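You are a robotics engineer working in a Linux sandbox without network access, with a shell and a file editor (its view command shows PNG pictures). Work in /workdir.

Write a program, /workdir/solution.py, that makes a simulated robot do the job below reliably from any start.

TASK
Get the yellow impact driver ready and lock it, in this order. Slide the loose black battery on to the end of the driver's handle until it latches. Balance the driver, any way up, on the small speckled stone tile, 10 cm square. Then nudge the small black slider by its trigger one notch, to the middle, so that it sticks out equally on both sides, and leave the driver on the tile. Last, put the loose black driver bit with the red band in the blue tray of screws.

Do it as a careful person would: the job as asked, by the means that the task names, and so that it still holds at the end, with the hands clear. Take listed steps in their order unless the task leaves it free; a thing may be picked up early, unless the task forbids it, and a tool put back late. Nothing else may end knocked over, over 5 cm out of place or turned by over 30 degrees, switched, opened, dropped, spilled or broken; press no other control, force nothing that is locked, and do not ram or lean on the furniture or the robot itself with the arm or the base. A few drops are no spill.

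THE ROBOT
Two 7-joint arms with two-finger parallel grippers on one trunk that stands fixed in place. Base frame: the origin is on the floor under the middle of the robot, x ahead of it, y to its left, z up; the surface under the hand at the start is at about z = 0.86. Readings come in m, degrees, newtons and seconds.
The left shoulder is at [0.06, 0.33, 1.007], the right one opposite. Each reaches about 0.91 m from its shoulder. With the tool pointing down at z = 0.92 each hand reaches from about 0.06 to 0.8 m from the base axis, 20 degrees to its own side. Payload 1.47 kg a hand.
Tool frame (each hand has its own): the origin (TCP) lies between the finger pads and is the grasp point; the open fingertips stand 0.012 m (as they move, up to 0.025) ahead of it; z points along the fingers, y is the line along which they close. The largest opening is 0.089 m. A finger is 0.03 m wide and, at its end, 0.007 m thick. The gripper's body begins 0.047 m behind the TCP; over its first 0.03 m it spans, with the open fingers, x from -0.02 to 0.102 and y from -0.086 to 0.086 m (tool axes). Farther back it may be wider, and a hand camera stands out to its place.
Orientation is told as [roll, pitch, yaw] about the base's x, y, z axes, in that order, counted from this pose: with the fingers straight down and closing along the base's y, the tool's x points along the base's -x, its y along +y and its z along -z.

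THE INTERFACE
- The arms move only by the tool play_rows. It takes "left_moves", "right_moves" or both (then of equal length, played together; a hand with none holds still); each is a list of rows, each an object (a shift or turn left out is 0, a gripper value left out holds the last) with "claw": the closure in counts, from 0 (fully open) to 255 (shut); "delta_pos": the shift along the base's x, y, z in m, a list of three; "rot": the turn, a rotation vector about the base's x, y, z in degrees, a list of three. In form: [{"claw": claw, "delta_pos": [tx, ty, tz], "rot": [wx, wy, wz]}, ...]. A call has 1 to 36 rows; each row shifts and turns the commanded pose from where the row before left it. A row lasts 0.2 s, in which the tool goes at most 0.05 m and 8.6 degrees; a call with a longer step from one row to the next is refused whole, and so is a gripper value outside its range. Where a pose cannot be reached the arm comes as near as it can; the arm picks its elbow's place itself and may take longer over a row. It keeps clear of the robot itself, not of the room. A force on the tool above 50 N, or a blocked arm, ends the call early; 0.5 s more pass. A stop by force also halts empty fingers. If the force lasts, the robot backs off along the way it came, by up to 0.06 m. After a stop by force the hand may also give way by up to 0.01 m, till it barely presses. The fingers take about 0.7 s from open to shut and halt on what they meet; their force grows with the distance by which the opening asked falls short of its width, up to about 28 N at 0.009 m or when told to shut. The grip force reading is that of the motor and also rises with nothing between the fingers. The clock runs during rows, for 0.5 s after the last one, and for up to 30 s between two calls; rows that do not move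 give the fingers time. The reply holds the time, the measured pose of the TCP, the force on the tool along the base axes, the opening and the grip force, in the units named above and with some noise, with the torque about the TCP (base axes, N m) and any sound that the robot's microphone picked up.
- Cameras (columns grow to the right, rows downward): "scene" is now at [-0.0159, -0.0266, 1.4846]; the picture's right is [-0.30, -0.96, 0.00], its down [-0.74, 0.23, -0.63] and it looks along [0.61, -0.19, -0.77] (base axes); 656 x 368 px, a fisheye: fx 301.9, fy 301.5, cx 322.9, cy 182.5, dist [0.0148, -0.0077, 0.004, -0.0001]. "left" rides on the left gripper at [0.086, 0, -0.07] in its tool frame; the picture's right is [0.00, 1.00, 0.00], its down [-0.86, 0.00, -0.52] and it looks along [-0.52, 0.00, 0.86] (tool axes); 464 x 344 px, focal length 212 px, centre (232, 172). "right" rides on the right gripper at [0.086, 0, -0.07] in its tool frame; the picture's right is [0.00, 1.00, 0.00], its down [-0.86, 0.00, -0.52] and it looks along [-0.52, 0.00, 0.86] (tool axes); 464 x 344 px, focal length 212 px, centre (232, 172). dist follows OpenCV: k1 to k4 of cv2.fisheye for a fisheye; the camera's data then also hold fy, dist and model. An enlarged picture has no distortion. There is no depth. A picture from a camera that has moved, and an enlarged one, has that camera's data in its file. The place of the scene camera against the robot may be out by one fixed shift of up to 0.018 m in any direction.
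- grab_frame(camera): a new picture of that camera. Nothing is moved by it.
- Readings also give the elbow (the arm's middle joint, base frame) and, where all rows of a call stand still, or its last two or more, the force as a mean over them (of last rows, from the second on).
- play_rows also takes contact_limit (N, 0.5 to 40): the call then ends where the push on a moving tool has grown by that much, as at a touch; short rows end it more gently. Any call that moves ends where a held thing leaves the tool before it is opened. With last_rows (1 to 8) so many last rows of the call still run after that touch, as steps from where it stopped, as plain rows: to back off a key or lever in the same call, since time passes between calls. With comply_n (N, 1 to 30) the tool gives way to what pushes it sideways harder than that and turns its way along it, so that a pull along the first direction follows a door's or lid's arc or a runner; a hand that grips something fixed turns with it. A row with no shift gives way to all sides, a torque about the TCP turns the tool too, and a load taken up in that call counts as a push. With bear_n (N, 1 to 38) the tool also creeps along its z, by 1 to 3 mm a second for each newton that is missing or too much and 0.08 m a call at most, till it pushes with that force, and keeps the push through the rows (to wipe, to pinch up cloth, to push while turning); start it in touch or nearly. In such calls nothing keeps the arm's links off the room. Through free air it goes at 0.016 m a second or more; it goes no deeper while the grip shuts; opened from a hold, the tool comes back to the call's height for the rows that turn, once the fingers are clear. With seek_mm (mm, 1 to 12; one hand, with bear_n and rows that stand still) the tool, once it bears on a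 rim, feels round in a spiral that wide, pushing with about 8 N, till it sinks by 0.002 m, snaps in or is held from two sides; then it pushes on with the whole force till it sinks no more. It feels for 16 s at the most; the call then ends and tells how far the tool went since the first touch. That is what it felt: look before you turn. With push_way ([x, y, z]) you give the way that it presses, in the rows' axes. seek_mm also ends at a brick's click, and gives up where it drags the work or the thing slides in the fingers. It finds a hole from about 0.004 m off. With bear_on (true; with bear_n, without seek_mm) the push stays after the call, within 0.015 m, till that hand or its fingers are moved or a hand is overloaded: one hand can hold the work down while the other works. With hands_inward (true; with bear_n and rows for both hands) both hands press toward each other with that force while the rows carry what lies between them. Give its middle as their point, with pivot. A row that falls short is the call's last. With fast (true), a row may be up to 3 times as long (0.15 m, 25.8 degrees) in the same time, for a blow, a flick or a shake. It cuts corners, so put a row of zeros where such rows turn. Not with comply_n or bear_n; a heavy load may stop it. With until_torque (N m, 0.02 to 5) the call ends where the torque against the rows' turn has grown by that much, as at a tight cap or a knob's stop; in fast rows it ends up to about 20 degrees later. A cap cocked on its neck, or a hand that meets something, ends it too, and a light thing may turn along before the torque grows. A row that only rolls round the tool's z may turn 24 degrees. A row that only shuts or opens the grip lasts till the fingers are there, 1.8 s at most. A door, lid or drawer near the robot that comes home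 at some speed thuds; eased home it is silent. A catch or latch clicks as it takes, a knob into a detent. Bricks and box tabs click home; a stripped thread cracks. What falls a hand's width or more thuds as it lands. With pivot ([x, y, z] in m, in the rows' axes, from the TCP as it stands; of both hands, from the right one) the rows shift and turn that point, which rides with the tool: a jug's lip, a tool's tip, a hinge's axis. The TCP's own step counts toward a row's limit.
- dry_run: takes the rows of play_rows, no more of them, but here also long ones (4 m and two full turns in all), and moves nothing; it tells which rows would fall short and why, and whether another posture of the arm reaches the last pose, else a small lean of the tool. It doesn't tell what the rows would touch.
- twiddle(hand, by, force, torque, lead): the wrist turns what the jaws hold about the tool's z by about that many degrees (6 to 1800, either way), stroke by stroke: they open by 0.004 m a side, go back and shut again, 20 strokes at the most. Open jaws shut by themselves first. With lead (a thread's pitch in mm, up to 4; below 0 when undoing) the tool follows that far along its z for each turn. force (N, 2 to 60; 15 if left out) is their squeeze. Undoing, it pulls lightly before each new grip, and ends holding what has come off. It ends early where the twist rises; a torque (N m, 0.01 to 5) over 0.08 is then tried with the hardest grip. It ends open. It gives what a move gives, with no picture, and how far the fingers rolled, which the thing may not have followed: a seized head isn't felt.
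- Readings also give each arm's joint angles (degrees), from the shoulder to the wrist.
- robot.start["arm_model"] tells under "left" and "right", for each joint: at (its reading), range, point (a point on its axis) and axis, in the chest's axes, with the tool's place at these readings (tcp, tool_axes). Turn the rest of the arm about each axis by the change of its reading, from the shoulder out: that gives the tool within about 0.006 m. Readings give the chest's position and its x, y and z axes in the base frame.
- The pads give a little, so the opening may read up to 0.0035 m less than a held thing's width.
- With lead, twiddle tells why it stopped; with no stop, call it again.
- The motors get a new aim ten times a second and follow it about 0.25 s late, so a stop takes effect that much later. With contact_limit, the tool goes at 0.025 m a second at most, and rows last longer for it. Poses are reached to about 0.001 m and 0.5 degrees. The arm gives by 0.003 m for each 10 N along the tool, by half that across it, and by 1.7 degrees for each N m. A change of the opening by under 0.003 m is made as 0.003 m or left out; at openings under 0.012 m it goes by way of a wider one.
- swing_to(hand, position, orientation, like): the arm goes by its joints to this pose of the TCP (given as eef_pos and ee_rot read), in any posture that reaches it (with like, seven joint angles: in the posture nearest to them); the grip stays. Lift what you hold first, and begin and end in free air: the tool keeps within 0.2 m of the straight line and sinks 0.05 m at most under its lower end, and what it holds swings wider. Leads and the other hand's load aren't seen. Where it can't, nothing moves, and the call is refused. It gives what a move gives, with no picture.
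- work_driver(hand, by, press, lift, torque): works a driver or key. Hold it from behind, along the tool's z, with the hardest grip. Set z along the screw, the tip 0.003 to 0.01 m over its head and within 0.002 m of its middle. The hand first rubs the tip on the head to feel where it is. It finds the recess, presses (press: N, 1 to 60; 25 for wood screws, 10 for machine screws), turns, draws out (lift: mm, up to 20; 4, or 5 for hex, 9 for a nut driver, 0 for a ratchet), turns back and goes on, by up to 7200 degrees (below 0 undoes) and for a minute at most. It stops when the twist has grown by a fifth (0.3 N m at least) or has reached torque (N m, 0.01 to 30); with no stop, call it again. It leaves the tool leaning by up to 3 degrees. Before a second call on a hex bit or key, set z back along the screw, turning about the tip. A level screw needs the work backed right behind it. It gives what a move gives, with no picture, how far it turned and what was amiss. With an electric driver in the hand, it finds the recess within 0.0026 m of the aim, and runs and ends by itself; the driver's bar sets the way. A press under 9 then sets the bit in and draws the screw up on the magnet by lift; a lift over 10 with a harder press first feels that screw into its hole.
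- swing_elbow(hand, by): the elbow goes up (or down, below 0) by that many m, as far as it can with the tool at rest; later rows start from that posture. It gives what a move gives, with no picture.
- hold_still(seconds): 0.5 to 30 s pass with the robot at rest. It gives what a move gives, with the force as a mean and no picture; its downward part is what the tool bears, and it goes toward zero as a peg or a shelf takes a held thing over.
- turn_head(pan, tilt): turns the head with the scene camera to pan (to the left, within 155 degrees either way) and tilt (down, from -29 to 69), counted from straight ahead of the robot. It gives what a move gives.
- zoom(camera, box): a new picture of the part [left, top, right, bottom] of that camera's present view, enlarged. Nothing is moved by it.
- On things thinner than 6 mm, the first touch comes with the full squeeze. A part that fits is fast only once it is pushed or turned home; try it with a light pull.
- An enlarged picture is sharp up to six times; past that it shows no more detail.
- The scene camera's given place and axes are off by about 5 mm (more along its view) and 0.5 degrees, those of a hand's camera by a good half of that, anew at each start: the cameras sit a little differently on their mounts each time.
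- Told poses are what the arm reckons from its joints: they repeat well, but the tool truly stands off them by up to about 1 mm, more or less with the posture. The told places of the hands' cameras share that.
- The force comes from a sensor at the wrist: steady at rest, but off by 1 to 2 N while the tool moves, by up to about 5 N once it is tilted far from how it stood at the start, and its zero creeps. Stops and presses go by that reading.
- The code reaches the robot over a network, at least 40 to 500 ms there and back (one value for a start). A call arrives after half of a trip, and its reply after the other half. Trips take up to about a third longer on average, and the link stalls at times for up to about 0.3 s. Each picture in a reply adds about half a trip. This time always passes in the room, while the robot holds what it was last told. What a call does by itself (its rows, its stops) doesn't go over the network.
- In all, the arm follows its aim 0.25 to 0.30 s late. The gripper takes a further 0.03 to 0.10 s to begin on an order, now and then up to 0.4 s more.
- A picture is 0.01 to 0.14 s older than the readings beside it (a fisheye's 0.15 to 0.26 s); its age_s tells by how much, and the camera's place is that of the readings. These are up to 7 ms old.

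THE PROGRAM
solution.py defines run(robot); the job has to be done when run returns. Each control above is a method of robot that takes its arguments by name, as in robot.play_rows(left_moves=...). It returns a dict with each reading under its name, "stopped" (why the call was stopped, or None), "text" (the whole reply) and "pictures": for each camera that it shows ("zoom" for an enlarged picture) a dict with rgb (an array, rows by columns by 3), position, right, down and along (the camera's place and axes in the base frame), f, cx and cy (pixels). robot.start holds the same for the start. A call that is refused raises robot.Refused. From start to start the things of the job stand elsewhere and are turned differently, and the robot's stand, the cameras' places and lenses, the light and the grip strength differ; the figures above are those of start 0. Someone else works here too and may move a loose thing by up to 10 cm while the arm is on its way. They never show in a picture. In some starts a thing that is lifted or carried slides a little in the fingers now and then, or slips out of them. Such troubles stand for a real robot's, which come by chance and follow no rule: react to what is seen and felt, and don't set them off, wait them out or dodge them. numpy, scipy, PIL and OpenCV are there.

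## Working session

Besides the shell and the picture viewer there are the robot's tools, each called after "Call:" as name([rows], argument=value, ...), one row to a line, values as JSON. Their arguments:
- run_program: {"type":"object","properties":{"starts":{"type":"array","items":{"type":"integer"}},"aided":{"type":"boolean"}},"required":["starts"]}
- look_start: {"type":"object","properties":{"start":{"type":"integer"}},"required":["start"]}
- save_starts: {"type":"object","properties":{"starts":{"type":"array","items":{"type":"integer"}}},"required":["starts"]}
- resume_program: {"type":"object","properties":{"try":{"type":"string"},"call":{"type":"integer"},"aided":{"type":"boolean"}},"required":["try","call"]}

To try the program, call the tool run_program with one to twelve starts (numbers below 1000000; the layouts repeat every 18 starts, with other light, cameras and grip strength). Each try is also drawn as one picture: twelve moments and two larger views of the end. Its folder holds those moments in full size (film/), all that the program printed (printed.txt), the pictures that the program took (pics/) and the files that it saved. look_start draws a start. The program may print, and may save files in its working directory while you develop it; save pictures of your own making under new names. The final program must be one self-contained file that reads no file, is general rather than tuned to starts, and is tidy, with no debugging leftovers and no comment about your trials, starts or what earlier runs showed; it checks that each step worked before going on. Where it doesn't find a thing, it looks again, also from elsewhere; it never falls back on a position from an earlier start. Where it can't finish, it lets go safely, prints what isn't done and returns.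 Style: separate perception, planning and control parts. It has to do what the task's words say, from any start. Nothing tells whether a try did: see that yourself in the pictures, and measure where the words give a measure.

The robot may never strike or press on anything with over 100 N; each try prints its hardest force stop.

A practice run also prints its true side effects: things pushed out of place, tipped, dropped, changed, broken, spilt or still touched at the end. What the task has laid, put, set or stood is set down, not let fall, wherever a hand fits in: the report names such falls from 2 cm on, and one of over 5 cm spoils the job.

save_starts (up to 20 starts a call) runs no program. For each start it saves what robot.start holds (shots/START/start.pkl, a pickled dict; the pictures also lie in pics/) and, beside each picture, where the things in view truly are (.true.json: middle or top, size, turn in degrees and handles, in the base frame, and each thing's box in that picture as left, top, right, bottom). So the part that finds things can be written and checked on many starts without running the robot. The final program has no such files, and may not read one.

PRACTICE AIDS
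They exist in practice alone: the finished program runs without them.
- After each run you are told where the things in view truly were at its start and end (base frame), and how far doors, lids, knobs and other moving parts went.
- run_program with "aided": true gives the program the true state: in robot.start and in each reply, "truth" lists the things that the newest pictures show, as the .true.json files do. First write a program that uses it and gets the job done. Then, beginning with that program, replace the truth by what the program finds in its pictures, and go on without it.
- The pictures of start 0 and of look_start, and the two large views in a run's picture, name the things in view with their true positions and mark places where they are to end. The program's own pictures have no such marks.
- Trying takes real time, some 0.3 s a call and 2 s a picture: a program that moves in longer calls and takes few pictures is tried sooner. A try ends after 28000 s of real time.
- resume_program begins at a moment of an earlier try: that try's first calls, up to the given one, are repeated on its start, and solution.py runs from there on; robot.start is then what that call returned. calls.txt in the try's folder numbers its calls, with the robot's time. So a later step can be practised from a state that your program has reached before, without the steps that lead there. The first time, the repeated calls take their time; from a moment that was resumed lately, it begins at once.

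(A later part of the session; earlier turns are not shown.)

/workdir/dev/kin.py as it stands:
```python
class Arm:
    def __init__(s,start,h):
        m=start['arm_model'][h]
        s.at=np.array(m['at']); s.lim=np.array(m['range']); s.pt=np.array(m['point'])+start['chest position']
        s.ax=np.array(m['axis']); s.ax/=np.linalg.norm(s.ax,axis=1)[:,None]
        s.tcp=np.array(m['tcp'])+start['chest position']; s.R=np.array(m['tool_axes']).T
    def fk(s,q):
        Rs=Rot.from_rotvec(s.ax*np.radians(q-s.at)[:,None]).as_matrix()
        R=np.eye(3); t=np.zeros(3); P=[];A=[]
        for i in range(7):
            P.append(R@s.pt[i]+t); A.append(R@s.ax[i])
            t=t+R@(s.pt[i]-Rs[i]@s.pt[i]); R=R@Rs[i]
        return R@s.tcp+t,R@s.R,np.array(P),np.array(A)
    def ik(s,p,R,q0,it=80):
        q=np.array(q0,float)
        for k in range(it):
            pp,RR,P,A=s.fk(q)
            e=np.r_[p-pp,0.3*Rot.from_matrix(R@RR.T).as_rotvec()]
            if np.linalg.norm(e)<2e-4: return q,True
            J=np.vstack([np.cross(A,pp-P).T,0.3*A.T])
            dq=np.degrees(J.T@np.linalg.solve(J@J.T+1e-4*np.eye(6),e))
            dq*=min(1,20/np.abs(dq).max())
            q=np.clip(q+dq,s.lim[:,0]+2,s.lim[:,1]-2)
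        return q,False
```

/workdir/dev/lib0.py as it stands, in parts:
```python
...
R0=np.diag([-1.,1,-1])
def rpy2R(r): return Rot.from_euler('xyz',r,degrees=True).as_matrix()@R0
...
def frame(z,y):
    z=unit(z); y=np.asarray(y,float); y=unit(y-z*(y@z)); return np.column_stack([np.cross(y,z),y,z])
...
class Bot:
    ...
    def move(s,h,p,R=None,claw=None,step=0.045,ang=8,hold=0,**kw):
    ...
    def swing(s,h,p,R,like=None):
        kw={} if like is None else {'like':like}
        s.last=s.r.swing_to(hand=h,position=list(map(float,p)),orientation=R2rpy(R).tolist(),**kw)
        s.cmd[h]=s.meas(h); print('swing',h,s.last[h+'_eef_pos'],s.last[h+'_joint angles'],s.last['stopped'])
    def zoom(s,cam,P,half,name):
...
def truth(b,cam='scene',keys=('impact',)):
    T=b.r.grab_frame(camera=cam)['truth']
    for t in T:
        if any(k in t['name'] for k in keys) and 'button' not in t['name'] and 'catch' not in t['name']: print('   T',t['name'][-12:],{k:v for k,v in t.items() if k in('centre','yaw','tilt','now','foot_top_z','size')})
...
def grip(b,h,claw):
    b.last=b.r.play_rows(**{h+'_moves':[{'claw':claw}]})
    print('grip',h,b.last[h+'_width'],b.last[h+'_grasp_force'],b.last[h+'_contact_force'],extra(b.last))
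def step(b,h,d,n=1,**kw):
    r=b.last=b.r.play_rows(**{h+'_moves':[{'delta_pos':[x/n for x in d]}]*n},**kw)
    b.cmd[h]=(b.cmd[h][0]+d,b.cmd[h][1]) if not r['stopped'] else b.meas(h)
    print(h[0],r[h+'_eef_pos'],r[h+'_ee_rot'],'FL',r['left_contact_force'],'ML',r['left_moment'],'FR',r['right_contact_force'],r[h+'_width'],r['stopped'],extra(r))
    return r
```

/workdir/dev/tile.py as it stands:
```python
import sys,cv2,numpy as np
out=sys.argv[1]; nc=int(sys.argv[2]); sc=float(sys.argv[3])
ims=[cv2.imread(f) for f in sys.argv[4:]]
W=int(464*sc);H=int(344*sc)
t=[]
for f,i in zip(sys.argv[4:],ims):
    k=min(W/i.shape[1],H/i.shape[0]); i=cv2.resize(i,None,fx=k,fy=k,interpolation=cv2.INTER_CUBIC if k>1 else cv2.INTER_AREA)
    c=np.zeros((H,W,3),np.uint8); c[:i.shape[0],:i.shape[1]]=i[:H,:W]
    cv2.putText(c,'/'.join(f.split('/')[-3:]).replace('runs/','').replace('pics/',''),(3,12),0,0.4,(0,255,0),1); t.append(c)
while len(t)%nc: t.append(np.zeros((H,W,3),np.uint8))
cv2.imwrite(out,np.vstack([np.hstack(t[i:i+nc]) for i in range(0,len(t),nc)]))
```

```bash
cd /workdir; cat runs/006_start0/printed.txt | cut -c1-250
```

```text
move left [ 0.335 -0.15   1.082] [0. 0. 0.] err 0.0005 0.1 F [-0.1, -0.4, -4.0] M [0.05, 0.05, 0.0] w 0.0739 t 28.9 None []
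move left [ 0.41  -0.15   1.082] [0. 0. 0.] err 0.0006 0.1 F [-0.1, -0.8, -4.1] M [0.1, 0.06, 0.01] w 0.0739 t 30.0 None []
l [0.4107, -0.15, 1.0818] [0.1, 0.0, 0.0] FL [0.0, -0.3, -4.3] ML [0.04, 0.06, 0.0] FR [-0.3, -0.7, 1.2] 0.0739 None []
l [0.4108, -0.1499, 1.0801] [0.1, -0.1, 0.0] FL [-0.2, -0.1, -3.7] ML [0.03, 0.02, 0.01] FR [-0.4, -0.7, 1.2] 0.0739 None []
l [0.4113, -0.1501, 1.0786] [0.1, 0.0, 0.0] FL [-0.2, -0.5, -4.1] ML [0.07, 0.03, 0.01] FR [-0.4, -0.8, 1.2] 0.0739 None []
l [0.4112, -0.15, 1.0789] [0.1, 0.0, 0.0] FL [-0.1, -0.4, -4.1] ML [0.06, 0.04, 0.01] FR [-0.3, -0.8, 1.2] 0.0739 None []
l [0.4109, -0.1498, 1.0773] [0.1, 0.0, 0.0] FL [0.0, -0.3, -3.8] ML [0.04, 0.05, 0.01] FR [-0.4, -0.7, 1.3] 0.0739 None []
l [0.4107, -0.15, 1.0765] [-0.1, -0.4, 0.0] FL [1.1, 0.0, -2.1] ML [-0.1, -0.1, 0.02] FR [-0.6, -0.9, 1.2] 0.0739 None []
l [0.4107, -0.1502, 1.0764] [-0.1, -0.4, 0.0] FL [-0.1, 0.3, 1.4] ML [0.15, -0.12, 0.03] FR [0.1, -0.9, 1.1] 0.0739 None []
   T mpact driver {'centre': [0.44, -0.15, 0.948], 'size': [0.19, 0.061, 0.176], 'yaw': 180.0, 'tilt': 0, 'foot_top_z': [0.859, 1.036]}
   T ction slider {'centre': [0.469, -0.146, 0.918], 'now': 0.004}
   T iver battery {'centre': [0.426, -0.15, 1.059], 'size': [0.114, 0.074, 0.046], 'yaw': 180.0, 'tilt': 0, 'foot_top_z': [1.035, 1.082]}
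   T iver trigger {'centre': [0.447, -0.15, 0.938], 'now': -0.0}
l [0.4168, -0.1508, 1.0765] [-0.1, -0.2, -0.1] FL [-2.3, 0.4, 2.7] ML [-0.03, -0.05, -0.02] FR [1.8, -1.2, 1.4] 0.0739 None []
l [0.4252, -0.1501, 1.0765] [-0.1, -0.2, -0.1] FL [-2.7, 0.4, 3.1] ML [-0.12, 0.02, -0.06] FR [1.4, -1.0, 1.2] 0.0739 None []
l [0.4338, -0.1497, 1.0766] [-0.1, -0.2, 0.0] FL [-2.3, -0.3, 1.8] ML [0.18, -0.23, 0.03] FR [2.0, -0.7, 1.4] 0.0739 None []
l [0.4412, -0.1501, 1.0765] [-0.1, -0.2, 0.0] FL [-1.0, -0.8, 1.3] ML [-0.19, 0.12, -0.04] FR [1.3, -2.0, 1.6] 0.0739 None []
l [0.4495, -0.1502, 1.0767] [-0.1, -0.1, 0.0] FL [-1.5, -0.1, 1.1] ML [-0.22, 0.21, -0.03] FR [1.3, -2.2, 1.3] 0.0739 None []
l [0.4511, -0.1501, 1.0766] [-0.1, 0.0, -0.1] FL [-1.6, -0.8, 2.8] ML [-0.14, 0.15, -0.03] FR [0.6, -1.9, 1.1] 0.0739 None []
l [0.4536, -0.1501, 1.0769] [-0.1, 0.0, -0.2] FL [-2.3, -0.1, 3.0] ML [-0.15, -0.03, -0.05] FR [1.7, -1.8, 1.3] 0.0739 None ['heard: snap']
   T mpact driver {'centre': [0.44, -0.15, 0.948], 'size': [0.19, 0.061, 0.176], 'yaw': 180.0, 'tilt': 0, 'foot_top_z': [0.859, 1.036]}
   T ction slider {'centre': [0.469, -0.146, 0.918], 'now': 0.004}
   T iver battery {'centre': [0.469, -0.15, 1.059], 'size': [0.114, 0.074, 0.046], 'yaw': 180.0, 'tilt': 0, 'foot_top_z': [1.036, 1.083]}
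   T iver trigger {'centre': [0.447, -0.15, 0.938], 'now': -0.0}
a1 (656, 656, 3) {'position': array([-0.016 , -0.0266,  1.4846]), 'right': array([-0.2954, -0.9554,  0.    ]), 'down': array([-0.7386,  0.2284, -0.6343]), 'along': array([ 0.606 , -0.1873, -0.7731]), 'f': 924.6, 'cx': 363.0, 'cy': 446.4, 'age_s': 0.2
```

```bash
cd /workdir; tail -5 runs/006_start0/calls.txt; cat dev/lib0.py dev/kin.py > solution.py; cat >> solution.py <<'E'
def run(robot):
    b=Bot(robot)
    for i in range(8):
        r=step(b,'left',[0.002,0,0])
        if r['stopped'] or r['left_contact_force'][0]<-20: break
    truth(b)
    for i in range(16):
        r=step(b,'left',[-0.002,0,0])
        if r['stopped'] or r['left_contact_force'][0]>12: break
    truth(b)
    b.move('left',[0.4536,-0.15,1.0769],R0)
    grip(b,'right',0)
    b.move('right',b.cmd['right'][0]-b.cmd['right'][1][:,2]*0.1)
    b.zoom('right',[0.46,-0.15,1.02],100,'a0')
    b.move('left',[0.4536,-0.15,1.12],R0,step=0.01,hold=3)
    print(b.last['text'])
    truth(b)
    b.zoom('right',[0.46,-0.15,1.0],230,'a1')
    b.move('left',[0.34,0.093,1.12],R0,step=0.02,hold=3)
    truth(b)
    b.move('left',[0.34,0.093,1.102],R0,step=0.01)
    for i in range(12):
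        r=step(b,'left',[0,0,-0.001])
        if r['left_contact_force'][2]>-1: break
    truth(b)
    grip(b,'left',0)
    b.zoom('right',[0.356,0.093,1.0],100,'a2')
    b.move('left',[0.34,0.093,1.17],R0,step=0.01)
    robot.hold_still(seconds=5)
    truth(b)
    b.zoom('scene',[0.356,0.093,0.98],100,'a3')
E
```

```text
38 42.3 s play_rows
39 43.1 s play_rows
40 43.2 s grab_frame
41 43.4 s grab_frame
42 43.6 s zoom
```

Call:
resume_program(try="006_start0", call=39, aided=true)

```text
start 0: the program ran to its end; ended at 99 s after 57 calls; force stops 0; side effects: none; picture: runs/007_start0/film.png
truly, at the start (base frame, m): yellow impact driver middle [0.44, -0.15, 0.948], turned 180.0 degrees; black countertop sample middle [0.356, 0.093, 0.87], turned 111.0 degrees; yellow impact driver direction slider middle [0.469, -0.146, 0.918], slid to 0.004 (shut -0.004, open 0.004); driver bit middle [0.388, 0.194, 0.864], turned 13.0 degrees; screw tray middle [0.62, 0.0, 0.877], turned -90.0 degrees; yellow impact driver trigger middle [0.448, -0.15, 0.938], slid to -0.0 (shut 0.0, open 0.008); yellow impact driver battery middle [0.365, -0.08, 0.883], turned -180.0 degrees; caulking gun trigger middle [0.425, -0.354, 0.878], turned to -0.0 degrees (shut 0.0, open 20.0); caulking gun middle [0.413, -0.412, 0.881], turned 10.0 degrees; tack cloth middle [0.368, 0.347, 0.863], its own corners [[0.44, 0.436, 0.864], [0.283, 0.419, 0.863], [0.298, 0.262, 0.863], [0.454, 0.279, 0.864]], 100% lying open; cabinet screw middle [0.591, 0.049, 0.868], turned -88.0 degrees
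truly, at the end (base frame, m): yellow impact driver middle [0.327, 0.093, 0.968], turned 180.0 degrees; black countertop sample middle [0.356, 0.093, 0.87], turned 111.0 degrees; yellow impact driver direction slider middle [0.356, 0.097, 0.938], slid to 0.004 (shut -0.004, open 0.004); driver bit middle [0.388, 0.194, 0.864], turned 13.0 degrees; screw tray middle [0.62, 0.0, 0.877], turned -90.0 degrees; yellow impact driver battery middle [0.357, 0.093, 1.079], turned 180.0 degrees; yellow impact driver battery gauge button middle [0.298, 0.111, 1.088], slid to -0.0 (shut 0.0, open 0.003); yellow impact driver battery release catch middle [0.298, 0.093, 1.069], slid to -0.0 (shut 0.0, open 0.003); caulking gun trigger middle [0.425, -0.354, 0.878], turned to -0.0 degrees (shut 0.0, open 20.0); yellow impact driver trigger middle [0.335, 0.093, 0.958], slid to -0.0 (shut 0.0, open 0.008); caulking gun middle [0.413, -0.412, 0.881], turned 10.0 degrees; cabinet screw middle [0.592, -0.021, 0.868], turned -85.0 degrees; cabinet screw middle [0.61, -0.02, 0.868], turned -88.0 degrees; cabinet screw middle [0.591, 0.049, 0.868], turned -88.0 degrees; cabinet screw middle [0.612, 0.047, 0.868], turned -94.0 degrees; cabinet screw middle [0.632, 0.047, 0.868], turned -96.0 degrees
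truly, parts that move: yellow impact driver direction slider slides from -4 (shut) to 4 (open) mm: 4 at the start, 4 to 4 on the way, 4 at the end; yellow impact driver trigger slides from 0 (shut) to 8 (open) mm: -0 at the start, -0 to -0 on the way, -0 at the end; caulking gun trigger turns from 0 (shut) to 20 (open) degrees: -0 at the start, -0 to -0 on the way, -0 at the end; yellow impact driver battery gauge button slides from 0 (shut) to 3 (open) mm: -0 at the start, -0 to -0 on the way, -0 at the end; yellow impact driver battery release catch slides from 0 (shut) to 3 (open) mm: -0 at the start, -0 to -0 on the way, -0 at the end
, 0.27, 0.01] FR [-0.2, -1.3, 1.3] 0.0739 None []
l [0.3422, 0.0934, 1.1016] [0.1, 0.1, 0.0] FL [0.0, 0.0, -13.8] ML [0.0, 0.26, -0.01] FR [-0.2, -1.2, 1.3] 0.0739 None []
l [0.3412, 0.0926, 1.1016] [0.1, 0.1, 0.0] FL [-0.1, 0.0, -14.3] ML [0.01, 0.25, 0.01] FR [-0.2, -1.4, 1.3] 0.0739 None []
l [0.342, 0.0932, 1.0999] [0.1, 0.1, 0.1] FL [0.2, -0.2, -14.5] ML [0.03, 0.29, 0.01] FR [-0.1, -1.2, 1.3] 0.0739 None []
l [0.3416, 0.0931, 1.0992] [0.1, 0.1, 0.0] FL [0.0, -0.4, -13.0] ML [0.08, 0.24, 0.01] FR [-0.1, -1.2, 1.3] 0.0739 None []
l [0.3415, 0.0927, 1.0993] [0.3, 0.0, 0.0] FL [0.3, 0.5, -9.6] ML [0.19, 0.24, 0.01] FR [-0.1, -1.4, 1.3] 0.0739 None []
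l [0.3416, 0.0927, 1.0993] [0.2, 0.0, 0.0] FL [0.4, 0.1, -7.0] ML [0.21, 0.29, 0.0] FR [-0.1, -1.3, 1.3] 0.0739 None []
l [0.3416, 0.0929, 1.0993] [0.2, 0.0, 0.0] FL [0.5, 0.2, -3.8] ML [0.18, 0.29, 0.0] FR [-0.2, -1.3, 1.3] 0.0739 None []
l [0.3416, 0.093, 1.0993] [0.2, 0.0, 0.0] FL [0.5, 0.0, -0.8] ML [0.17, 0.28, 0.0] FR [-0.2, -1.2, 1.3] 0.0739 None []
   T mpact driver {'centre': [0.327, 0.093, 0.968], 'size': [0.19, 0.061, 0.176], 'yaw': 180.0, 'tilt': 0, 'foot_top_z': [0.88, 1.056]}
   T ction slider {'centre': [0.356, 0.097, 0.938], 'now': 0.004}
   T iver battery {'centre': [0.356, 0.093, 1.079], 'size': [0.114, 0.074, 0.046], 'yaw': 180.0, 'tilt': 0, 'foot_top_z': [1.056, 1.103]}
   T iver trigger {'centre': [0.334, 0.093, 0.958], 'now': -0.0}
grip left 0.0884 0.0 [0.2, -0.3, 0.0] []
a2 (344, 464, 3) {'position': array([ 0.481 , -0.3405,  0.9522]), 'right': array([-1.0e+00, -2.4e-03,  8.0e-04]), 'down': array([ 0.0014, -0.1937,  0.9811]), 'along': array([-0.0022,  0.9811,  0.1937]), 'f': 492.2, 'cx': 92.8, 'cy': 216.1, 'age_s': 0.032}
move left [0.34  0.093 1.17 ] [0. 0. 0.] err 0.0034 0.1 F [0.0, 0.0, -0.2] M [-0.01, 0.0, 0.0] w 0.0884 t 92.6 None []
   T mpact driver {'centre': [0.327, 0.093, 0.968], 'size': [0.19, 0.061, 0.176], 'yaw': 180.0, 'tilt': 0, 'foot_top_z': [0.88, 1.056]}
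   T ction slider {'centre': [0.356, 0.097, 0.938], 'now': 0.004}
   T iver battery {'centre': [0.357, 0.093, 1.079], 'size': [0.114, 0.074, 0.046], 'yaw': 180.0, 'tilt': 0, 'foot_top_z': [1.056, 1.102]}
   T iver trigger {'centre': [0.335, 0.093, 0.958], 'now': -0.0}
a3 (656, 656, 3) {'position': array([-0.0159, -0.0266,  1.4846]), 'right': array([-0.2954, -0.9554,  0.    ]), 'down': array([-0.7386,  0.2283, -0.6343]), 'along': array([ 0.606 , -0.1874, -0.7731]), 'f': 796.3, 'cx': 679.3, 'cy': 214.2, 'age_s': 0.241}
```

```bash
cd /workdir; cat runs/007_start0/printed.txt | cut -c1-200; python3 dev/tile.py dev/t.png 2 1.4 runs/007_start0/a?.png
```

```text
l [0.4542, -0.1503, 1.0794] [0.0, -0.1, -0.1] FL [-2.0, -0.1, 4.6] ML [0.01, 0.19, 0.04] FR [2.7, -1.3, 1.2] 0.0739 None ['heard: snap']
l [0.4553, -0.1504, 1.0795] [0.1, -0.1, -0.1] FL [-3.9, 1.0, 6.3] ML [0.06, -0.04, 0.09] FR [3.6, -1.9, 1.2] 0.0739 None []
l [0.4554, -0.1506, 1.0795] [0.1, 0.0, -0.2] FL [-8.3, 2.6, 8.2] ML [0.36, -0.05, 0.1] FR [4.9, -1.4, 1.2] 0.0739 None []
l [0.4556, -0.1514, 1.0798] [0.3, 0.0, -0.2] FL [-10.6, 2.5, 7.4] ML [0.39, 0.15, 0.17] FR [4.7, -1.9, 1.2] 0.0739 None []
l [0.4566, -0.1514, 1.0798] [0.3, 0.2, -0.2] FL [-13.0, 2.7, 7.5] ML [0.5, 0.21, 0.16] FR [6.7, -1.8, 1.2] 0.0739 None []
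l [0.4577, -0.1519, 1.08] [0.4, 0.4, -0.3] FL [-15.1, 2.8, 8.6] ML [0.58, 0.29, 0.23] FR [8.7, -1.3, 1.2] 0.0739 None []
l [0.4583, -0.1519, 1.0801] [0.4, 0.6, -0.3] FL [-16.4, 2.5, 8.2] ML [0.62, 0.43, 0.26] FR [10.2, -1.1, 1.2] 0.0739 None []
l [0.4592, -0.1526, 1.0802] [0.4, 0.7, -0.4] FL [-17.4, 2.9, 8.8] ML [0.51, 0.4, 0.26] FR [11.5, -1.5, 1.3] 0.0739 None []
   T mpact driver {'centre': [0.442, -0.151, 0.949], 'size': [0.19, 0.061, 0.176], 'yaw': 179.0, 'tilt': 1, 'foot_top_z': [0.86, 1.038]}
   T ction slider {'centre': [0.471, -0.147, 0.919], 'now': 0.004}
   T iver battery {'centre': [0.474, -0.152, 1.06], 'size': [0.114, 0.074, 0.046], 'yaw': 180.0, 'tilt': 1, 'foot_top_z': [1.036, 1.084]}
   T iver trigger {'centre': [0.45, -0.151, 0.939], 'now': -0.0}
l [0.4588, -0.1524, 1.08] [0.3, 0.5, -0.4] FL [-16.8, 2.9, 8.5] ML [0.73, 0.2, 0.12] FR [11.6, -1.4, 1.2] 0.0739 None []
l [0.4579, -0.1522, 1.08] [0.3, 0.3, -0.3] FL [-15.3, 3.3, 8.9] ML [0.58, -0.01, 0.11] FR [9.9, -2.2, 1.2] 0.0739 None []
l [0.4573, -0.1518, 1.0797] [0.2, 0.1, -0.3] FL [-13.6, 3.3, 7.9] ML [0.46, -0.06, 0.11] FR [8.0, -2.5, 1.3] 0.0739 None []
l [0.4567, -0.1515, 1.0797] [0.1, 0.0, -0.3] FL [-8.0, 1.7, 6.0] ML [0.09, -0.19, 0.08] FR [7.1, -2.0, 1.3] 0.0739 None []
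l [0.4567, -0.1512, 1.0797] [0.0, 0.0, -0.3] FL [-5.2, 0.9, 6.4] ML [0.04, 0.14, 0.03] FR [6.4, -1.8, 1.1] 0.0739 None []
l [0.4559, -0.151, 1.0796] [0.0, -0.2, -0.2] FL [-3.6, 1.1, 7.3] ML [0.15, -0.06, -0.04] FR [4.7, -2.6, 1.3] 0.0739 None []
l [0.4549, -0.1508, 1.0798] [-0.1, -0.4, -0.2] FL [-2.2, 0.7, 7.0] ML [0.22, -0.08, -0.06] FR [3.5, -2.3, 1.2] 0.0739 None []
l [0.4542, -0.1507, 1.0799] [-0.1, -0.6, -0.1] FL [0.2, -0.2, 5.7] ML [-0.07, -0.18, -0.04] FR [2.0, -2.6, 1.4] 0.0739 None []
l [0.4535, -0.1502, 1.0798] [-0.2, -0.8, -0.1] FL [1.6, -0.6, 5.8] ML [-0.11, -0.25, -0.05] FR [0.1, -2.7, 3.1] 0.0739 None []
l [0.4528, -0.1497, 1.0798] [-0.3, -1.0, 0.0] FL [3.6, -0.7, 4.9] ML [-0.06, -0.27, -0.07] FR [-1.4, -2.6, 3.6] 0.0739 None []
l [0.4517, -0.1495, 1.0798] [-0.4, -1.3, 0.0] FL [5.1, -1.2, 5.0] ML [-0.11, -0.49, -0.13] FR [-3.3, -2.8, 4.5] 0.0739 None []
l [0.451, -0.1493, 1.0799] [-0.4, -1.4, 0.0] FL [6.0, -0.9, 4.6] ML [-0.14, -0.52, -0.14] FR [-4.1, -2.7, 4.7] 0.0739 None []
l [0.4492, -0.1492, 1.0798] [-0.4, -1.6, 0.1] FL [7.3, -0.7, 4.4] ML [-0.13, -0.56, -0.12] FR [-6.6, -3.3, 5.8] 0.0739 None []
l [0.4473, -0.1487, 1.0799] [-0.4, -1.6, 0.1] FL [8.0, -0.5, 4.1] ML [-0.19, -0.63, -0.11] FR [-8.7, -3.5, 6.7] 0.0739 None []
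l [0.4458, -0.1482, 1.0799] [-0.5, -1.6, 0.2] FL [8.4, -0.6, 4.4] ML [-0.22, -0.6, -0.09] FR [-10.3, -3.7, 6.7] 0.0739 None []
l [0.4446, -0.1482, 1.0799] [-0.5, -1.7, 0.2] FL [9.9, 0.2, 3.6] ML [-0.31, -0.57, -0.11] FR [-13.0, -4.5, 8.5] 0.0739 None []
   T mpact driver {'centre': [0.436, -0.15, 0.948], 'size': [0.19, 0.061, 0.176], 'yaw': 180.0, 'tilt': 3, 'foot_top_z': [0.854, 1.041]}
   T ction slider {'centre': [0.467, -0.146, 0.919], 'now': 0.004}
   T iver battery {'centre': [0.46, -0.148, 1.061], 'size': [0.114, 0.074, 0.046], 'yaw': -180.0, 'tilt': 3, 'foot_top_z': [1.034, 1.087]}
   T iver trigger {'centre': [0.445, -0.15, 0.939], 'now': -0.0}
move left [ 0.4536 -0.15    1.0769] [0. 0. 0.] err 0.0035 0.4 F [-5.8, 0.2, 10.4] M [0.2, 0.35, 0.06] w 0.0739 t 65.2 None []
grip right 0.0884 0.2 [-0.2, -1.1, 1.6] []
move right [ 0.4804 -0.2442  1.0091] [  3.  -70.3  87.1] err 0.0002 1.1 F [-0.5, -1.0, 1.1] M [-0.09, -0.03, -0.04] w 0.0884 t 67.8 None []
a0 (344, 464, 3) {'position': array([ 0.481 , -0.3406,  0.9523]), 'right': array([-1.0e+00, -2.5e-03,  6.0e-04]), 'down': array([ 0.0011, -0.1934,  0.9811]), 'along': array([-0.0023,  0.9811,  0.1934]
move left [ 0.4536 -0.15    1.12  ] [0. 0. 0.] err 0.0072 0.2 F [0.1, 0.1, -14.1] M [0.0, 0.29, 0.01] w 0.0739 t 71.2 None []
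time_s: 71.2
left_eef_pos: [0.4554, -0.149, 1.1131]
left_ee_rot: [-0.1, -0.1, 0.1]
left_contact_force: [0.1, 0.1, -14.1]
left_mean force: [-0.2, -0.18, -13.89]
left_moment: [0.0, 0.29, 0.01]
left_width: 0.0739
left_grasp_force: 28.0
left_joint angles: [55.0, 47.3, -19.2, 23.2, 15.0, 110.4, -132.9]
left_elbow: [0.2171, 0.1361, 1.169]
right_eef_pos: [0.4808, -0.2443, 1.0091]
right_ee_rot: [-0.1, -70.0, 90.2]
right_contact_force: [-0.1, -1.1, 1.4]
right_mean force: [-0.15, -1.14, 1.31]
right_moment: [-0.12, 0.0, 0.03]
right_width: 0.0884
right_grasp_force: 0.1
right_joint angles: [43.1, 8.8, -65.3, 124.4, 66.9, 98.3, 44.7]
right_elbow: [0.1411, -0.3188, 1.293]
left joints allow a turn about the tool's z of: [0.0, 0.0]
chest position: [0.0002, 0.0001, 1.007]
chest axes: [[1.0, 0.0, -0.0002], [0.0, 1.0, 0.0001], [0.0002, -0.0001, 1.0]]
head pan, tilt: [-17.2, 50.6]
time_s: 71.2
left_eef_pos: [0.4554, -0.149, 1.1131]
left_ee_rot: [-0.1, -0.1, 0.1]
left_contact_force: [0.1, 0.1, -14.1]
left_mean force: [-0.2, -0.18, -13.89]
left_moment: [0.0, 0.29, 0.01]
left_width: 0.0739
left_grasp_force: 28.0
left_joint angles: [55.0, 47.3, -19.2, 23.2, 15.0, 110.4, -132.9]
left_elbow: [0.2171, 0.1361, 1.169]
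right_eef_pos: [0.4808, -0.2443, 1.0091]
right_ee_rot: [-0.1, -70.0, 90.2]
right_contact_force: [-0.1, -1.1, 1.4]
right_mean force: [-0.15, -1.14, 1.31]
right_moment: [-0.12, 0.0, 0.03]
right_width: 0.0884
right_grasp_force: 0.1
right_joint angles: [43.1, 8.8, -65.3, 124.4, 66.9, 98.3, 44.7]
right_elbow: [0.1411, -0.3188, 1.293]
left joints allow a turn about the tool's z of: [0.0, 0.0]
chest position: [0.0002, 0.0001, 1.007]
chest axes: [[1.0, 0.0, -0.0002], [0.0, 1.0, 0.0001], [0.0002, -0.0001, 1.0]]
head pan, tilt: [-17.2, 50.6]
   T mpact driver {'centre': [0.441, -0.15, 0.982], 'size': [0.19, 0.061, 0.176], 'yaw': 180.0, 'tilt': 1, 'foot_top_z': [0.893, 1.071]}
   T ction slider {'centre': [0.47, -0.146, 0.952], 'now': 0.004}
   T iver battery {'centre': [0.47, -0.149, 1.093], 'size': [0.114, 0.074, 0.046], 'yaw': -180.0, 'tilt': 1, 'foot_top_z': [1.07, 1.117]}
   T iver trigger {'centre': [0.449, -0.15, 0.972], 'now': -0.0}
a1 (344, 464, 3) {'position': array([ 0.4812, -0.3406,  0.9521]), 'right': array([-1.    , -0.0024,  0.001 ]), 'down': array([ 0.0016, -0.1938,  0.981 ]), 'along': array([-0.0022,  0.981 ,  0.1938]), 
move left [0.34  0.093 1.12 ] [0. 0. 0.] err 0.0031 0.1 F [-0.2, -0.1, -14.1] M [0.01, 0.21, 0.0] w 0.0739 t 76.6 None []
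   T mpact driver {'centre': [0.327, 0.093, 0.991], 'size': [0.19, 0.061, 0.176], 'yaw': 180.0, 'tilt': 0, 'foot_top_z': [0.903, 1.08]}
   T ction slider {'centre': [0.356, 0.096, 0.961], 'now': 0.004}
   T iver battery {'centre': [0.357, 0.093, 1.103], 'size': [0.114, 0.074, 0.046], 'yaw': 180.0, 'tilt': 0, 'foot_top_z': [1.079, 1.126]}
   T iver trigger {'centre': [0.335, 0.093, 0.982], 'now': -0.0}
move left [0.34  0.093 1.102] [0. 0. 0.] err 0.0032 0.2 F [0.1, 0.0, -13.9] M [0.04, 0.29, 0.01] w 0.0739 t 77.9 None []
l [0.3414, 0.0922, 1.1041] [0.1, 0.1, 0.0] FL [0.2, -0.3, -14.0] ML [0.01, 0.25, 0.01] FR [-0.2, -1.3, 1.2] 0.0739 None []
l [0.3421, 0.0926, 1.1033] [0.1, 0.1, 0.0] FL [0.1, -0.2, -14.1] ML [0.02, 0.27, 0.01] FR [-0.2, -1.3, 1.3] 0.0739 None []
l [0.3422, 0.0934, 1.1016] [0.1, 0.1, 0.0] FL [0.0, 0.0, -13.8] ML [0.0, 0.26, -0.01] FR [-0.2, -1.2, 1.3] 0.0739 None []
l [0.3412, 0.0926, 1.1016] [0.1, 0.1, 0.0] FL [-0.1, 0.0, -14.3] ML [0.01, 0.25, 0.01] FR [-0.2, -1.4, 1.3] 0.0739 None []
l [0.342, 0.0932, 1.0999] [0.1, 0.1, 0.1] FL [0.2, -0.2, -14.5] ML [0.03, 0.29, 0.01] FR [-0.1, -1.2, 1.3] 0.0739 None []
l [0.3416, 0.0931, 1.0992] [0.1, 0.1, 0.0] FL [0.0, -0.4, -13.0] ML [0.08, 0.24, 0.01] FR [-0.1, -1.2, 1.3] 0.0739 None []
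l [0.3415, 0.0927, 1.0993] [0.3, 0.0, 0.0] FL [0.3, 0.5, -9.6] ML [0.19, 0.24, 0.01] FR [-0.1, -1.4, 1.3] 0.0739 None []
l [0.3416, 0.0927, 1.0993] [0.2, 0.0, 0.0] FL [0.4, 0.1, -7.0] ML [0.21, 0.29, 0.0] FR [-0.1, -1.3, 1.3] 0.0739 None []
l [0.3416, 0.0929, 1.0993] [0.2, 0.0, 0.0] FL [0.5, 0.2, -3.8] ML [0.18, 0.29, 0.0] FR [-0.2, -1.3, 1.3] 0.0739 None []
l [0.3416, 0.093, 1.0993] [0.2, 0.0, 0.0] FL [0.5, 0.0, -0.8] ML [0.17, 0.28, 0.0] FR [-0.2, -1.2, 1.3] 0.0739 None []
   T mpact driver {'centre': [0.327, 0.093, 0.968], 'size': [0.19, 0.061, 0.176], 'yaw': 180.0, 'tilt': 0, 'foot_top_z': [0.88, 1.056]}
   T ction slider {'centre': [0.356, 0.097, 0.938], 'now': 0.004}
   T iver battery {'centre': [0.356, 0.093, 1.079], 'size': [0.114, 0.074, 0.046], 'yaw': 180.0, 'tilt': 0, 'foot_top_z': [1.056, 1.103]}
   T iver trigger {'centre': [0.334, 0.093, 0.958], 'now': -0.0}
grip left 0.0884 0.0 [0.2, -0.3, 0.0] []
a2 (344, 464, 3) {'position': array([ 0.481 , -0.3405,  0.9522]), 'right': array([-1.0e+00, -2.4e-03,  8.0e-04]), 'down': array([ 0.0014, -0.1937,  0.9811]), 'along': array([-0.0022,  0.9811,  0.1937]
move left [0.34  0.093 1.17 ] [0. 0. 0.] err 0.0034 0.1 F [0.0, 0.0, -0.2] M [-0.01, 0.0, 0.0] w 0.0884 t 92.6 None []
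   T mpact driver {'centre': [0.327, 0.093, 0.968], 'size': [0.19, 0.061, 0.176], 'yaw': 180.0, 'tilt': 0, 'foot_top_z': [0.88, 1.056]}
   T ction slider {'centre': [0.356, 0.097, 0.938], 'now': 0.004}
   T iver battery {'centre': [0.357, 0.093, 1.079], 'size': [0.114, 0.074, 0.046], 'yaw': 180.0, 'tilt': 0, 'foot_top_z': [1.056, 1.102]}
   T iver trigger {'centre': [0.335, 0.093, 0.958], 'now': -0.0}
a3 (656, 656, 3) {'position': array([-0.0159, -0.0266,  1.4846]), 'right': array([-0.2954, -0.9554,  0.    ]), 'down': array([-0.7386,  0.2283, -0.6343]), 'along': array([ 0.606 , -0.1874, -0.7731]), 
```

View /workdir/dev/t.png

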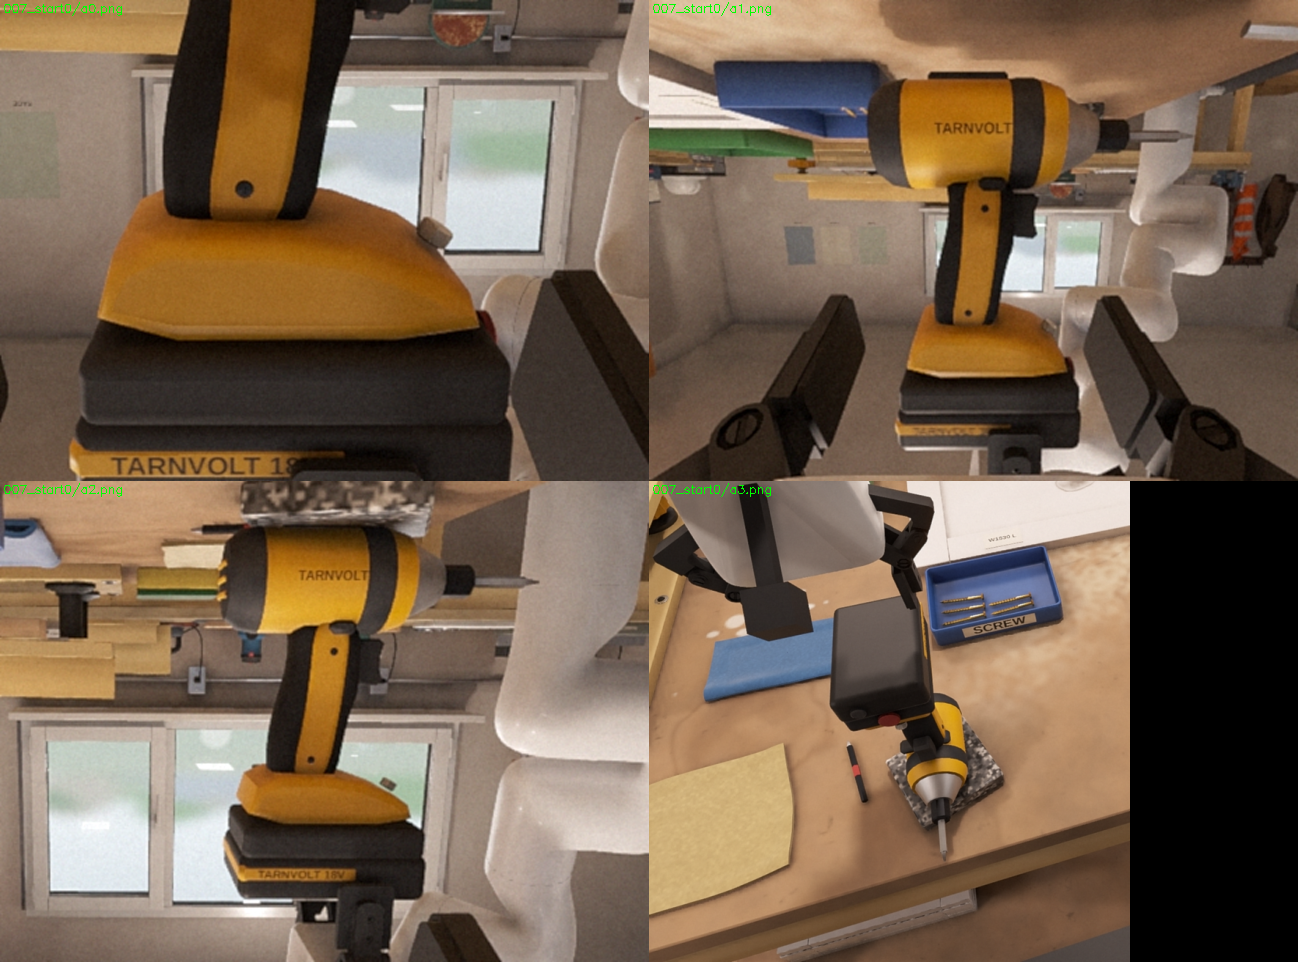

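```bash
cd /workdir; cat dev/lib0.py dev/kin.py > solution.py; cat >> solution.py <<'E'
def run(robot):
    b=Bot(robot)
    b.move('right',[0.4,-0.32,1.2])
    Rb=rpy2R([0,-20,0]); print(Rb)
    b.move('left',[0.365,-0.08,1.12],Rb)
    r=robot.dry_run(left_moves=[{'delta_pos':[0,0,-0.1]}]); print(r)
    r=robot.dry_run(left_moves=[{'delta_pos':[0.5,0,-0.1]}]); print(r)
    b.move('left',[0.345,-0.08,0.96],Rb)
    b.zoom('left',[0.365,-0.08,0.9],230,'a0')
    b.move('left',[0.365,-0.08,0.890],Rb,step=0.01,contact_limit=8)
    grip(b,'left',255)
    b.move('left',[0.33,-0.08,1.08],Rb,step=0.03,hold=3)
    truth(b)
    b.zoom('left',[0.365,-0.08,1.05],230,'a1')
    c,s=np.cos(np.radians(20)),np.sin(np.radians(20))
    Rh=frame([0,c,-s],[-1,0,0]); H=np.array([0.482,-0.15,0.977])
    b.swing('right',H-Rh[:,2]*0.1+[0,0,0.1],Rh,like=[67,13,-76,131,79,90,43])
    b.move('right',H-Rh[:,2]*0.1,Rh)
    b.move('right',H,Rh,step=0.02,contact_limit=6)
    grip(b,'right',255)
    b.move('left',[0.38,-0.15,1.075],Rb)
    truth(b)
    b.zoom('left',[0.45,-0.15,1.0],230,'a2')
    b.move('left',[0.42,-0.15,1.075],Rb)
    b.zoom('left',[0.45,-0.15,1.0],230,'a3')
E
```

```text
(no output)
```

Call:
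run_program(starts=[0], aided=true)

```text
start 0: the program ran to its end; ended at 31 s after 24 calls; force stops 0; side effects: top driver is still touched; top driver pack is still touched; picture: runs/008_start0/film.png
truly, at the start (base frame, m): yellow impact driver middle [0.44, -0.15, 0.948], turned 180.0 degrees; black countertop sample middle [0.356, 0.093, 0.87], turned 111.0 degrees; yellow impact driver direction slider middle [0.469, -0.146, 0.918], slid to 0.004 (shut -0.004, open 0.004); driver bit middle [0.388, 0.194, 0.864], turned 13.0 degrees; screw tray middle [0.62, 0.0, 0.877], turned -90.0 degrees; yellow impact driver trigger middle [0.448, -0.15, 0.938], slid to -0.0 (shut 0.0, open 0.008); yellow impact driver battery middle [0.365, -0.08, 0.883], turned -180.0 degrees; caulking gun trigger middle [0.425, -0.354, 0.878], turned to -0.0 degrees (shut 0.0, open 20.0); caulking gun middle [0.413, -0.412, 0.881], turned 10.0 degrees; tack cloth middle [0.368, 0.347, 0.863], its own corners [[0.44, 0.436, 0.864], [0.283, 0.419, 0.863], [0.298, 0.262, 0.863], [0.454, 0.279, 0.864]], 100% lying open; cabinet screw middle [0.591, 0.049, 0.868], turned -88.0 degrees
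truly, at the end (base frame, m): yellow impact driver middle [0.441, -0.149, 0.948], turned 179.0 degrees; black countertop sample middle [0.356, 0.093, 0.87], turned 111.0 degrees; yellow impact driver direction slider middle [0.47, -0.146, 0.918], slid to 0.004 (shut -0.004, open 0.004); driver bit middle [0.388, 0.194, 0.864], turned 13.0 degrees; screw tray middle [0.62, 0.0, 0.877], turned -90.0 degrees; yellow impact driver battery middle [0.421, -0.15, 1.064], turned 180.0 degrees; yellow impact driver trigger middle [0.449, -0.149, 0.938], slid to -0.0 (shut 0.0, open 0.008); yellow impact driver battery gauge button middle [0.361, -0.132, 1.072], slid to -0.0 (shut 0.0, open 0.003); yellow impact driver battery release catch middle [0.362, -0.15, 1.053], slid to -0.0 (shut 0.0, open 0.003); caulking gun trigger middle [0.425, -0.354, 0.878], turned to -0.0 degrees (shut 0.0, open 20.0); cabinet screw middle [0.591, 0.049, 0.868], turned -88.0 degrees; shipping label middle [0.738, -0.03, 0.88], turned -90.0 degrees; caulking gun middle [0.413, -0.412, 0.881], turned 10.0 degrees; smudged door middle [0.88, -0.13, 0.869], turned -90.0 degrees
truly, parts that move: yellow impact driver direction slider slides from -4 (shut) to 4 (open) mm: 4 at the start, 4 to 4 on the way, 4 at the end; yellow impact driver trigger slides from 0 (shut) to 8 (open) mm: -0 at the start, -0 to -0 on the way, -0 at the end; caulking gun trigger turns from 0 (shut) to 20 (open) degrees: -0 at the start, -0 to -0 on the way, -0 at the end; yellow impact driver battery gauge button slides from 0 (shut) to 3 (open) mm: -0 at the start, -0 to -0 on the way, -0 at the end; yellow impact driver battery release catch slides from 0 (shut) to 3 (open) mm: -0 at the start, -0 to -0 on the way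, -0 at the end
 F [0.0, -0.3, 0.1] M [0.05, -0.01, 0.02] w 0.0889 t 9.1 None []
grip left 0.0739 27.5 [0.6, 0.7, -0.2] []
move left [ 0.33 -0.08  1.08] [  0. -20.   0.] err 0.0007 0.1 F [0.1, -0.1, -4.4] M [0.03, -0.02, 0.01] w 0.0739 t 13.4 None []
   T mpact driver {'centre': [0.44, -0.15, 0.948], 'size': [0.19, 0.061, 0.176], 'yaw': 180.0, 'tilt': 0, 'foot_top_z': [0.86, 1.036]}
   T ction slider {'centre': [0.469, -0.146, 0.918], 'now': 0.004}
   T iver battery {'centre': [0.331, -0.079, 1.072], 'size': [0.114, 0.074, 0.046], 'yaw': -180.0, 'tilt': 0, 'foot_top_z': [1.049, 1.096]}
   T iver trigger {'centre': [0.448, -0.15, 0.938], 'now': -0.0}
a1 (344, 464, 3) {'position': array([ 0.2258, -0.0788,  1.1169]), 'right': array([ 9.e-04,  1.e+00, -5.e-04]), 'down': array([ 6.299e-01, -2.000e-04,  7.767e-01]), 'along': array([ 0.7767, -0.0009, -0.6299]), 'f': 213.4, 'cx': 233.4, 'cy': 171.0, 'age_s': 0.023}
swing right [0.4821, -0.2444, 1.1111] [45.5, -7.4, -62.6, 118.1, 59.0, 93.6, 62.4] None
move right [ 0.482  -0.244   1.0112] [ -0. -70.  90.] err 0.0001 0.2 F [-0.3, -1.2, 1.6] M [-0.13, 0.0, 0.0] w 0.0889 t 20.3 None []
move right [ 0.482 -0.15   0.977] [ -0. -70.  90.] err 0.0007 0.1 F [-0.2, -1.5, 1.4] M [-0.11, -0.01, 0.0] w 0.0889 t 25.0 None []
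grip right 0.0508 27.9 [-2.8, -1.3, 2.3] []
move left [ 0.38  -0.15   1.075] [  0. -20.   0.] err 0.0012 0.1 F [0.0, 0.2, -4.7] M [-0.01, -0.02, 0.01] w 0.0739 t 28.7 None []
   T mpact driver {'centre': [0.441, -0.149, 0.948], 'size': [0.19, 0.061, 0.176], 'yaw': 179.0, 'tilt': 0, 'foot_top_z': [0.86, 1.036]}
   T ction slider {'centre': [0.47, -0.146, 0.918], 'now': 0.004}
   T iver battery {'centre': [0.38, -0.15, 1.065], 'size': [0.114, 0.074, 0.046], 'yaw': 180.0, 'tilt': 1, 'foot_top_z': [1.041, 1.089]}
   T iver trigger {'centre': [0.449, -0.149, 0.938], 'now': -0.0}
a2 (344, 464, 3) {'position': array([ 0.2754, -0.1492,  1.1131]), 'right': array([ 1.2e-03,  1.0e+00, -7.0e-04]), 'down': array([ 6.294e-01, -2.000e-04,  7.771e-01]), 'along': array([ 0.7771, -0.0014, -0.6294]), 'f': 213.4, 'cx': 233.0, 'cy': 171.0, 'age_s': 0.044}
move left [ 0.42  -0.15   1.075] [  0. -20.   0.] err 0.0008 0.1 F [0.0, 0.2, -4.4] M [-0.03, -0.03, -0.02] w 0.0739 t 30.9 None []
a3 (344, 464, 3) {'position': array([ 0.3156, -0.1494,  1.1124]), 'right': array([ 1.e-03,  1.e+00, -6.e-04]), 'down': array([ 6.294e-01, -2.000e-04,  7.771e-01]), 'along': array([ 0.7771, -0.0012, -0.6294]), 'f': 214.0, 'cx': 233.0, 'cy': 173.5, 'age_s': 0.031}
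```

```bash
cd /workdir; R=runs/008_start0; cat $R/printed.txt | cut -c1-700 | grep -v '^a[0-9]'; tail -4 $R/calls.txt; python3 dev/tile.py dev/t.png 2 1.3 $R/a?.png
```

```text
move right [ 0.4  -0.32  1.2 ] [0. 0. 0.] err 0.0005 0.2 F [-0.2, 0.4, 0.0] M [-0.03, -0.02, 0.01] w 0.0889 t 1.4 None []
[[-0.93969262  0.          0.34202014]
 [ 0.          1.          0.        ]
 [-0.34202014  0.         -0.93969262]]
move left [ 0.365 -0.08   1.12 ] [  0. -20.   0.] err 0.0013 0.3 F [0.3, -0.5, -0.5] M [0.05, 0.0, 0.02] w 0.0889 t 3.4 None []
{'stopped': None, 'text': 'every row is in reach', 'every row is in reach': '', 'truth': [{'name': 'yellow impact driver', 'centre': [0.44, -0.15, 0.948], 'size': [0.19, 0.061, 0.176], 'yaw': 180.0, 'tilt': 0, 'foot_top_z': [0.86, 1.036], 'handles': [[0.48, -0.15, 0.977]]}, {'name': 'black countertop sample', 'centre': [0.356, 0.093, 0.87], 'size': [0.1, 0.1, 0.02], 'yaw': 111.0, 'tilt': 0, 'foot_top_z': [0.86, 0.88]}, {'name': 'yellow impact driver direction slider', 'centre': [0.469, -0.146, 0.918], 'handles': [[0.469, -0.122, 0.917]], 'moves': 'slides', 'axis': [0.0, 1.0, 0.0], 'now': 0.004, 'shut_open': [-0.004, 0.004]}, {'name': 'driver bit', 'centre': [0.388, 0.194, 0.864], 'size': [0.
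{'stopped': None, 'text': 'left hand would fall short: row 1 (row 1: the arm is stretched; short by 0.198 m and 0.0 degrees; no clear posture reaches the last pose from here)', 'left hand would fall short': 'row 1 (row 1: the arm is stretched; short by 0.198 m and 0.0 degrees; no clear posture reaches the last pose from here)', 'truth': [{'name': 'yellow impact driver', 'centre': [0.44, -0.15, 0.948], 'size': [0.19, 0.061, 0.176], 'yaw': 180.0, 'tilt': 0, 'foot_top_z': [0.86, 1.036], 'handles': [[0.48, -0.15, 0.977]]}, {'name': 'black countertop sample', 'centre': [0.356, 0.093, 0.87], 'size': [0.1, 0.1, 0.02], 'yaw': 111.0, 'tilt': 0, 'foot_top_z': [0.86, 0.88]}, {'name': 'yellow impact dri
move left [ 0.345 -0.08   0.96 ] [  0. -20.   0.] err 0.0008 0.0 F [0.3, -0.3, -0.1] M [0.04, 0.02, 0.01] w 0.0889 t 5.1 None []
move left [ 0.365 -0.08   0.89 ] [  0. -20.   0.] err 0.0008 0.1 F [0.0, -0.3, 0.1] M [0.05, -0.01, 0.02] w 0.0889 t 9.1 None []
grip left 0.0739 27.5 [0.6, 0.7, -0.2] []
move left [ 0.33 -0.08  1.08] [  0. -20.   0.] err 0.0007 0.1 F [0.1, -0.1, -4.4] M [0.03, -0.02, 0.01] w 0.0739 t 13.4 None []
   T mpact driver {'centre': [0.44, -0.15, 0.948], 'size': [0.19, 0.061, 0.176], 'yaw': 180.0, 'tilt': 0, 'foot_top_z': [0.86, 1.036]}
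   T ction slider {'centre': [0.469, -0.146, 0.918], 'now': 0.004}
   T iver battery {'centre': [0.331, -0.079, 1.072], 'size': [0.114, 0.074, 0.046], 'yaw': -180.0, 'tilt': 0, 'foot_top_z': [1.049, 1.096]}
   T iver trigger {'centre': [0.448, -0.15, 0.938], 'now': -0.0}
swing right [0.4821, -0.2444, 1.1111] [45.5, -7.4, -62.6, 118.1, 59.0, 93.6, 62.4] None
move right [ 0.482  -0.244   1.0112] [ -0. -70.  90.] err 0.0001 0.2 F [-0.3, -1.2, 1.6] M [-0.13, 0.0, 0.0] w 0.0889 t 20.3 None []
move right [ 0.482 -0.15   0.977] [ -0. -70.  90.] err 0.0007 0.1 F [-0.2, -1.5, 1.4] M [-0.11, -0.01, 0.0] w 0.0889 t 25.0 None []
grip right 0.0508 27.9 [-2.8, -1.3, 2.3] []
move left [ 0.38  -0.15   1.075] [  0. -20.   0.] err 0.0012 0.1 F [0.0, 0.2, -4.7] M [-0.01, -0.02, 0.01] w 0.0739 t 28.7 None []
   T mpact driver {'centre': [0.441, -0.149, 0.948], 'size': [0.19, 0.061, 0.176], 'yaw': 179.0, 'tilt': 0, 'foot_top_z': [0.86, 1.036]}
   T ction slider {'centre': [0.47, -0.146, 0.918], 'now': 0.004}
   T iver battery {'centre': [0.38, -0.15, 1.065], 'size': [0.114, 0.074, 0.046], 'yaw': 180.0, 'tilt': 1, 'foot_top_z': [1.041, 1.089]}
   T iver trigger {'centre': [0.449, -0.149, 0.938], 'now': -0.0}
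move left [ 0.42  -0.15   1.075] [  0. -20.   0.] err 0.0008 0.1 F [0.0, 0.2, -4.4] M [-0.03, -0.03, -0.02] w 0.0739 t 30.9 None []
21 29.2 s zoom
22 30.9 s play_rows
23 31.0 s grab_frame
24 31.2 s zoom
```

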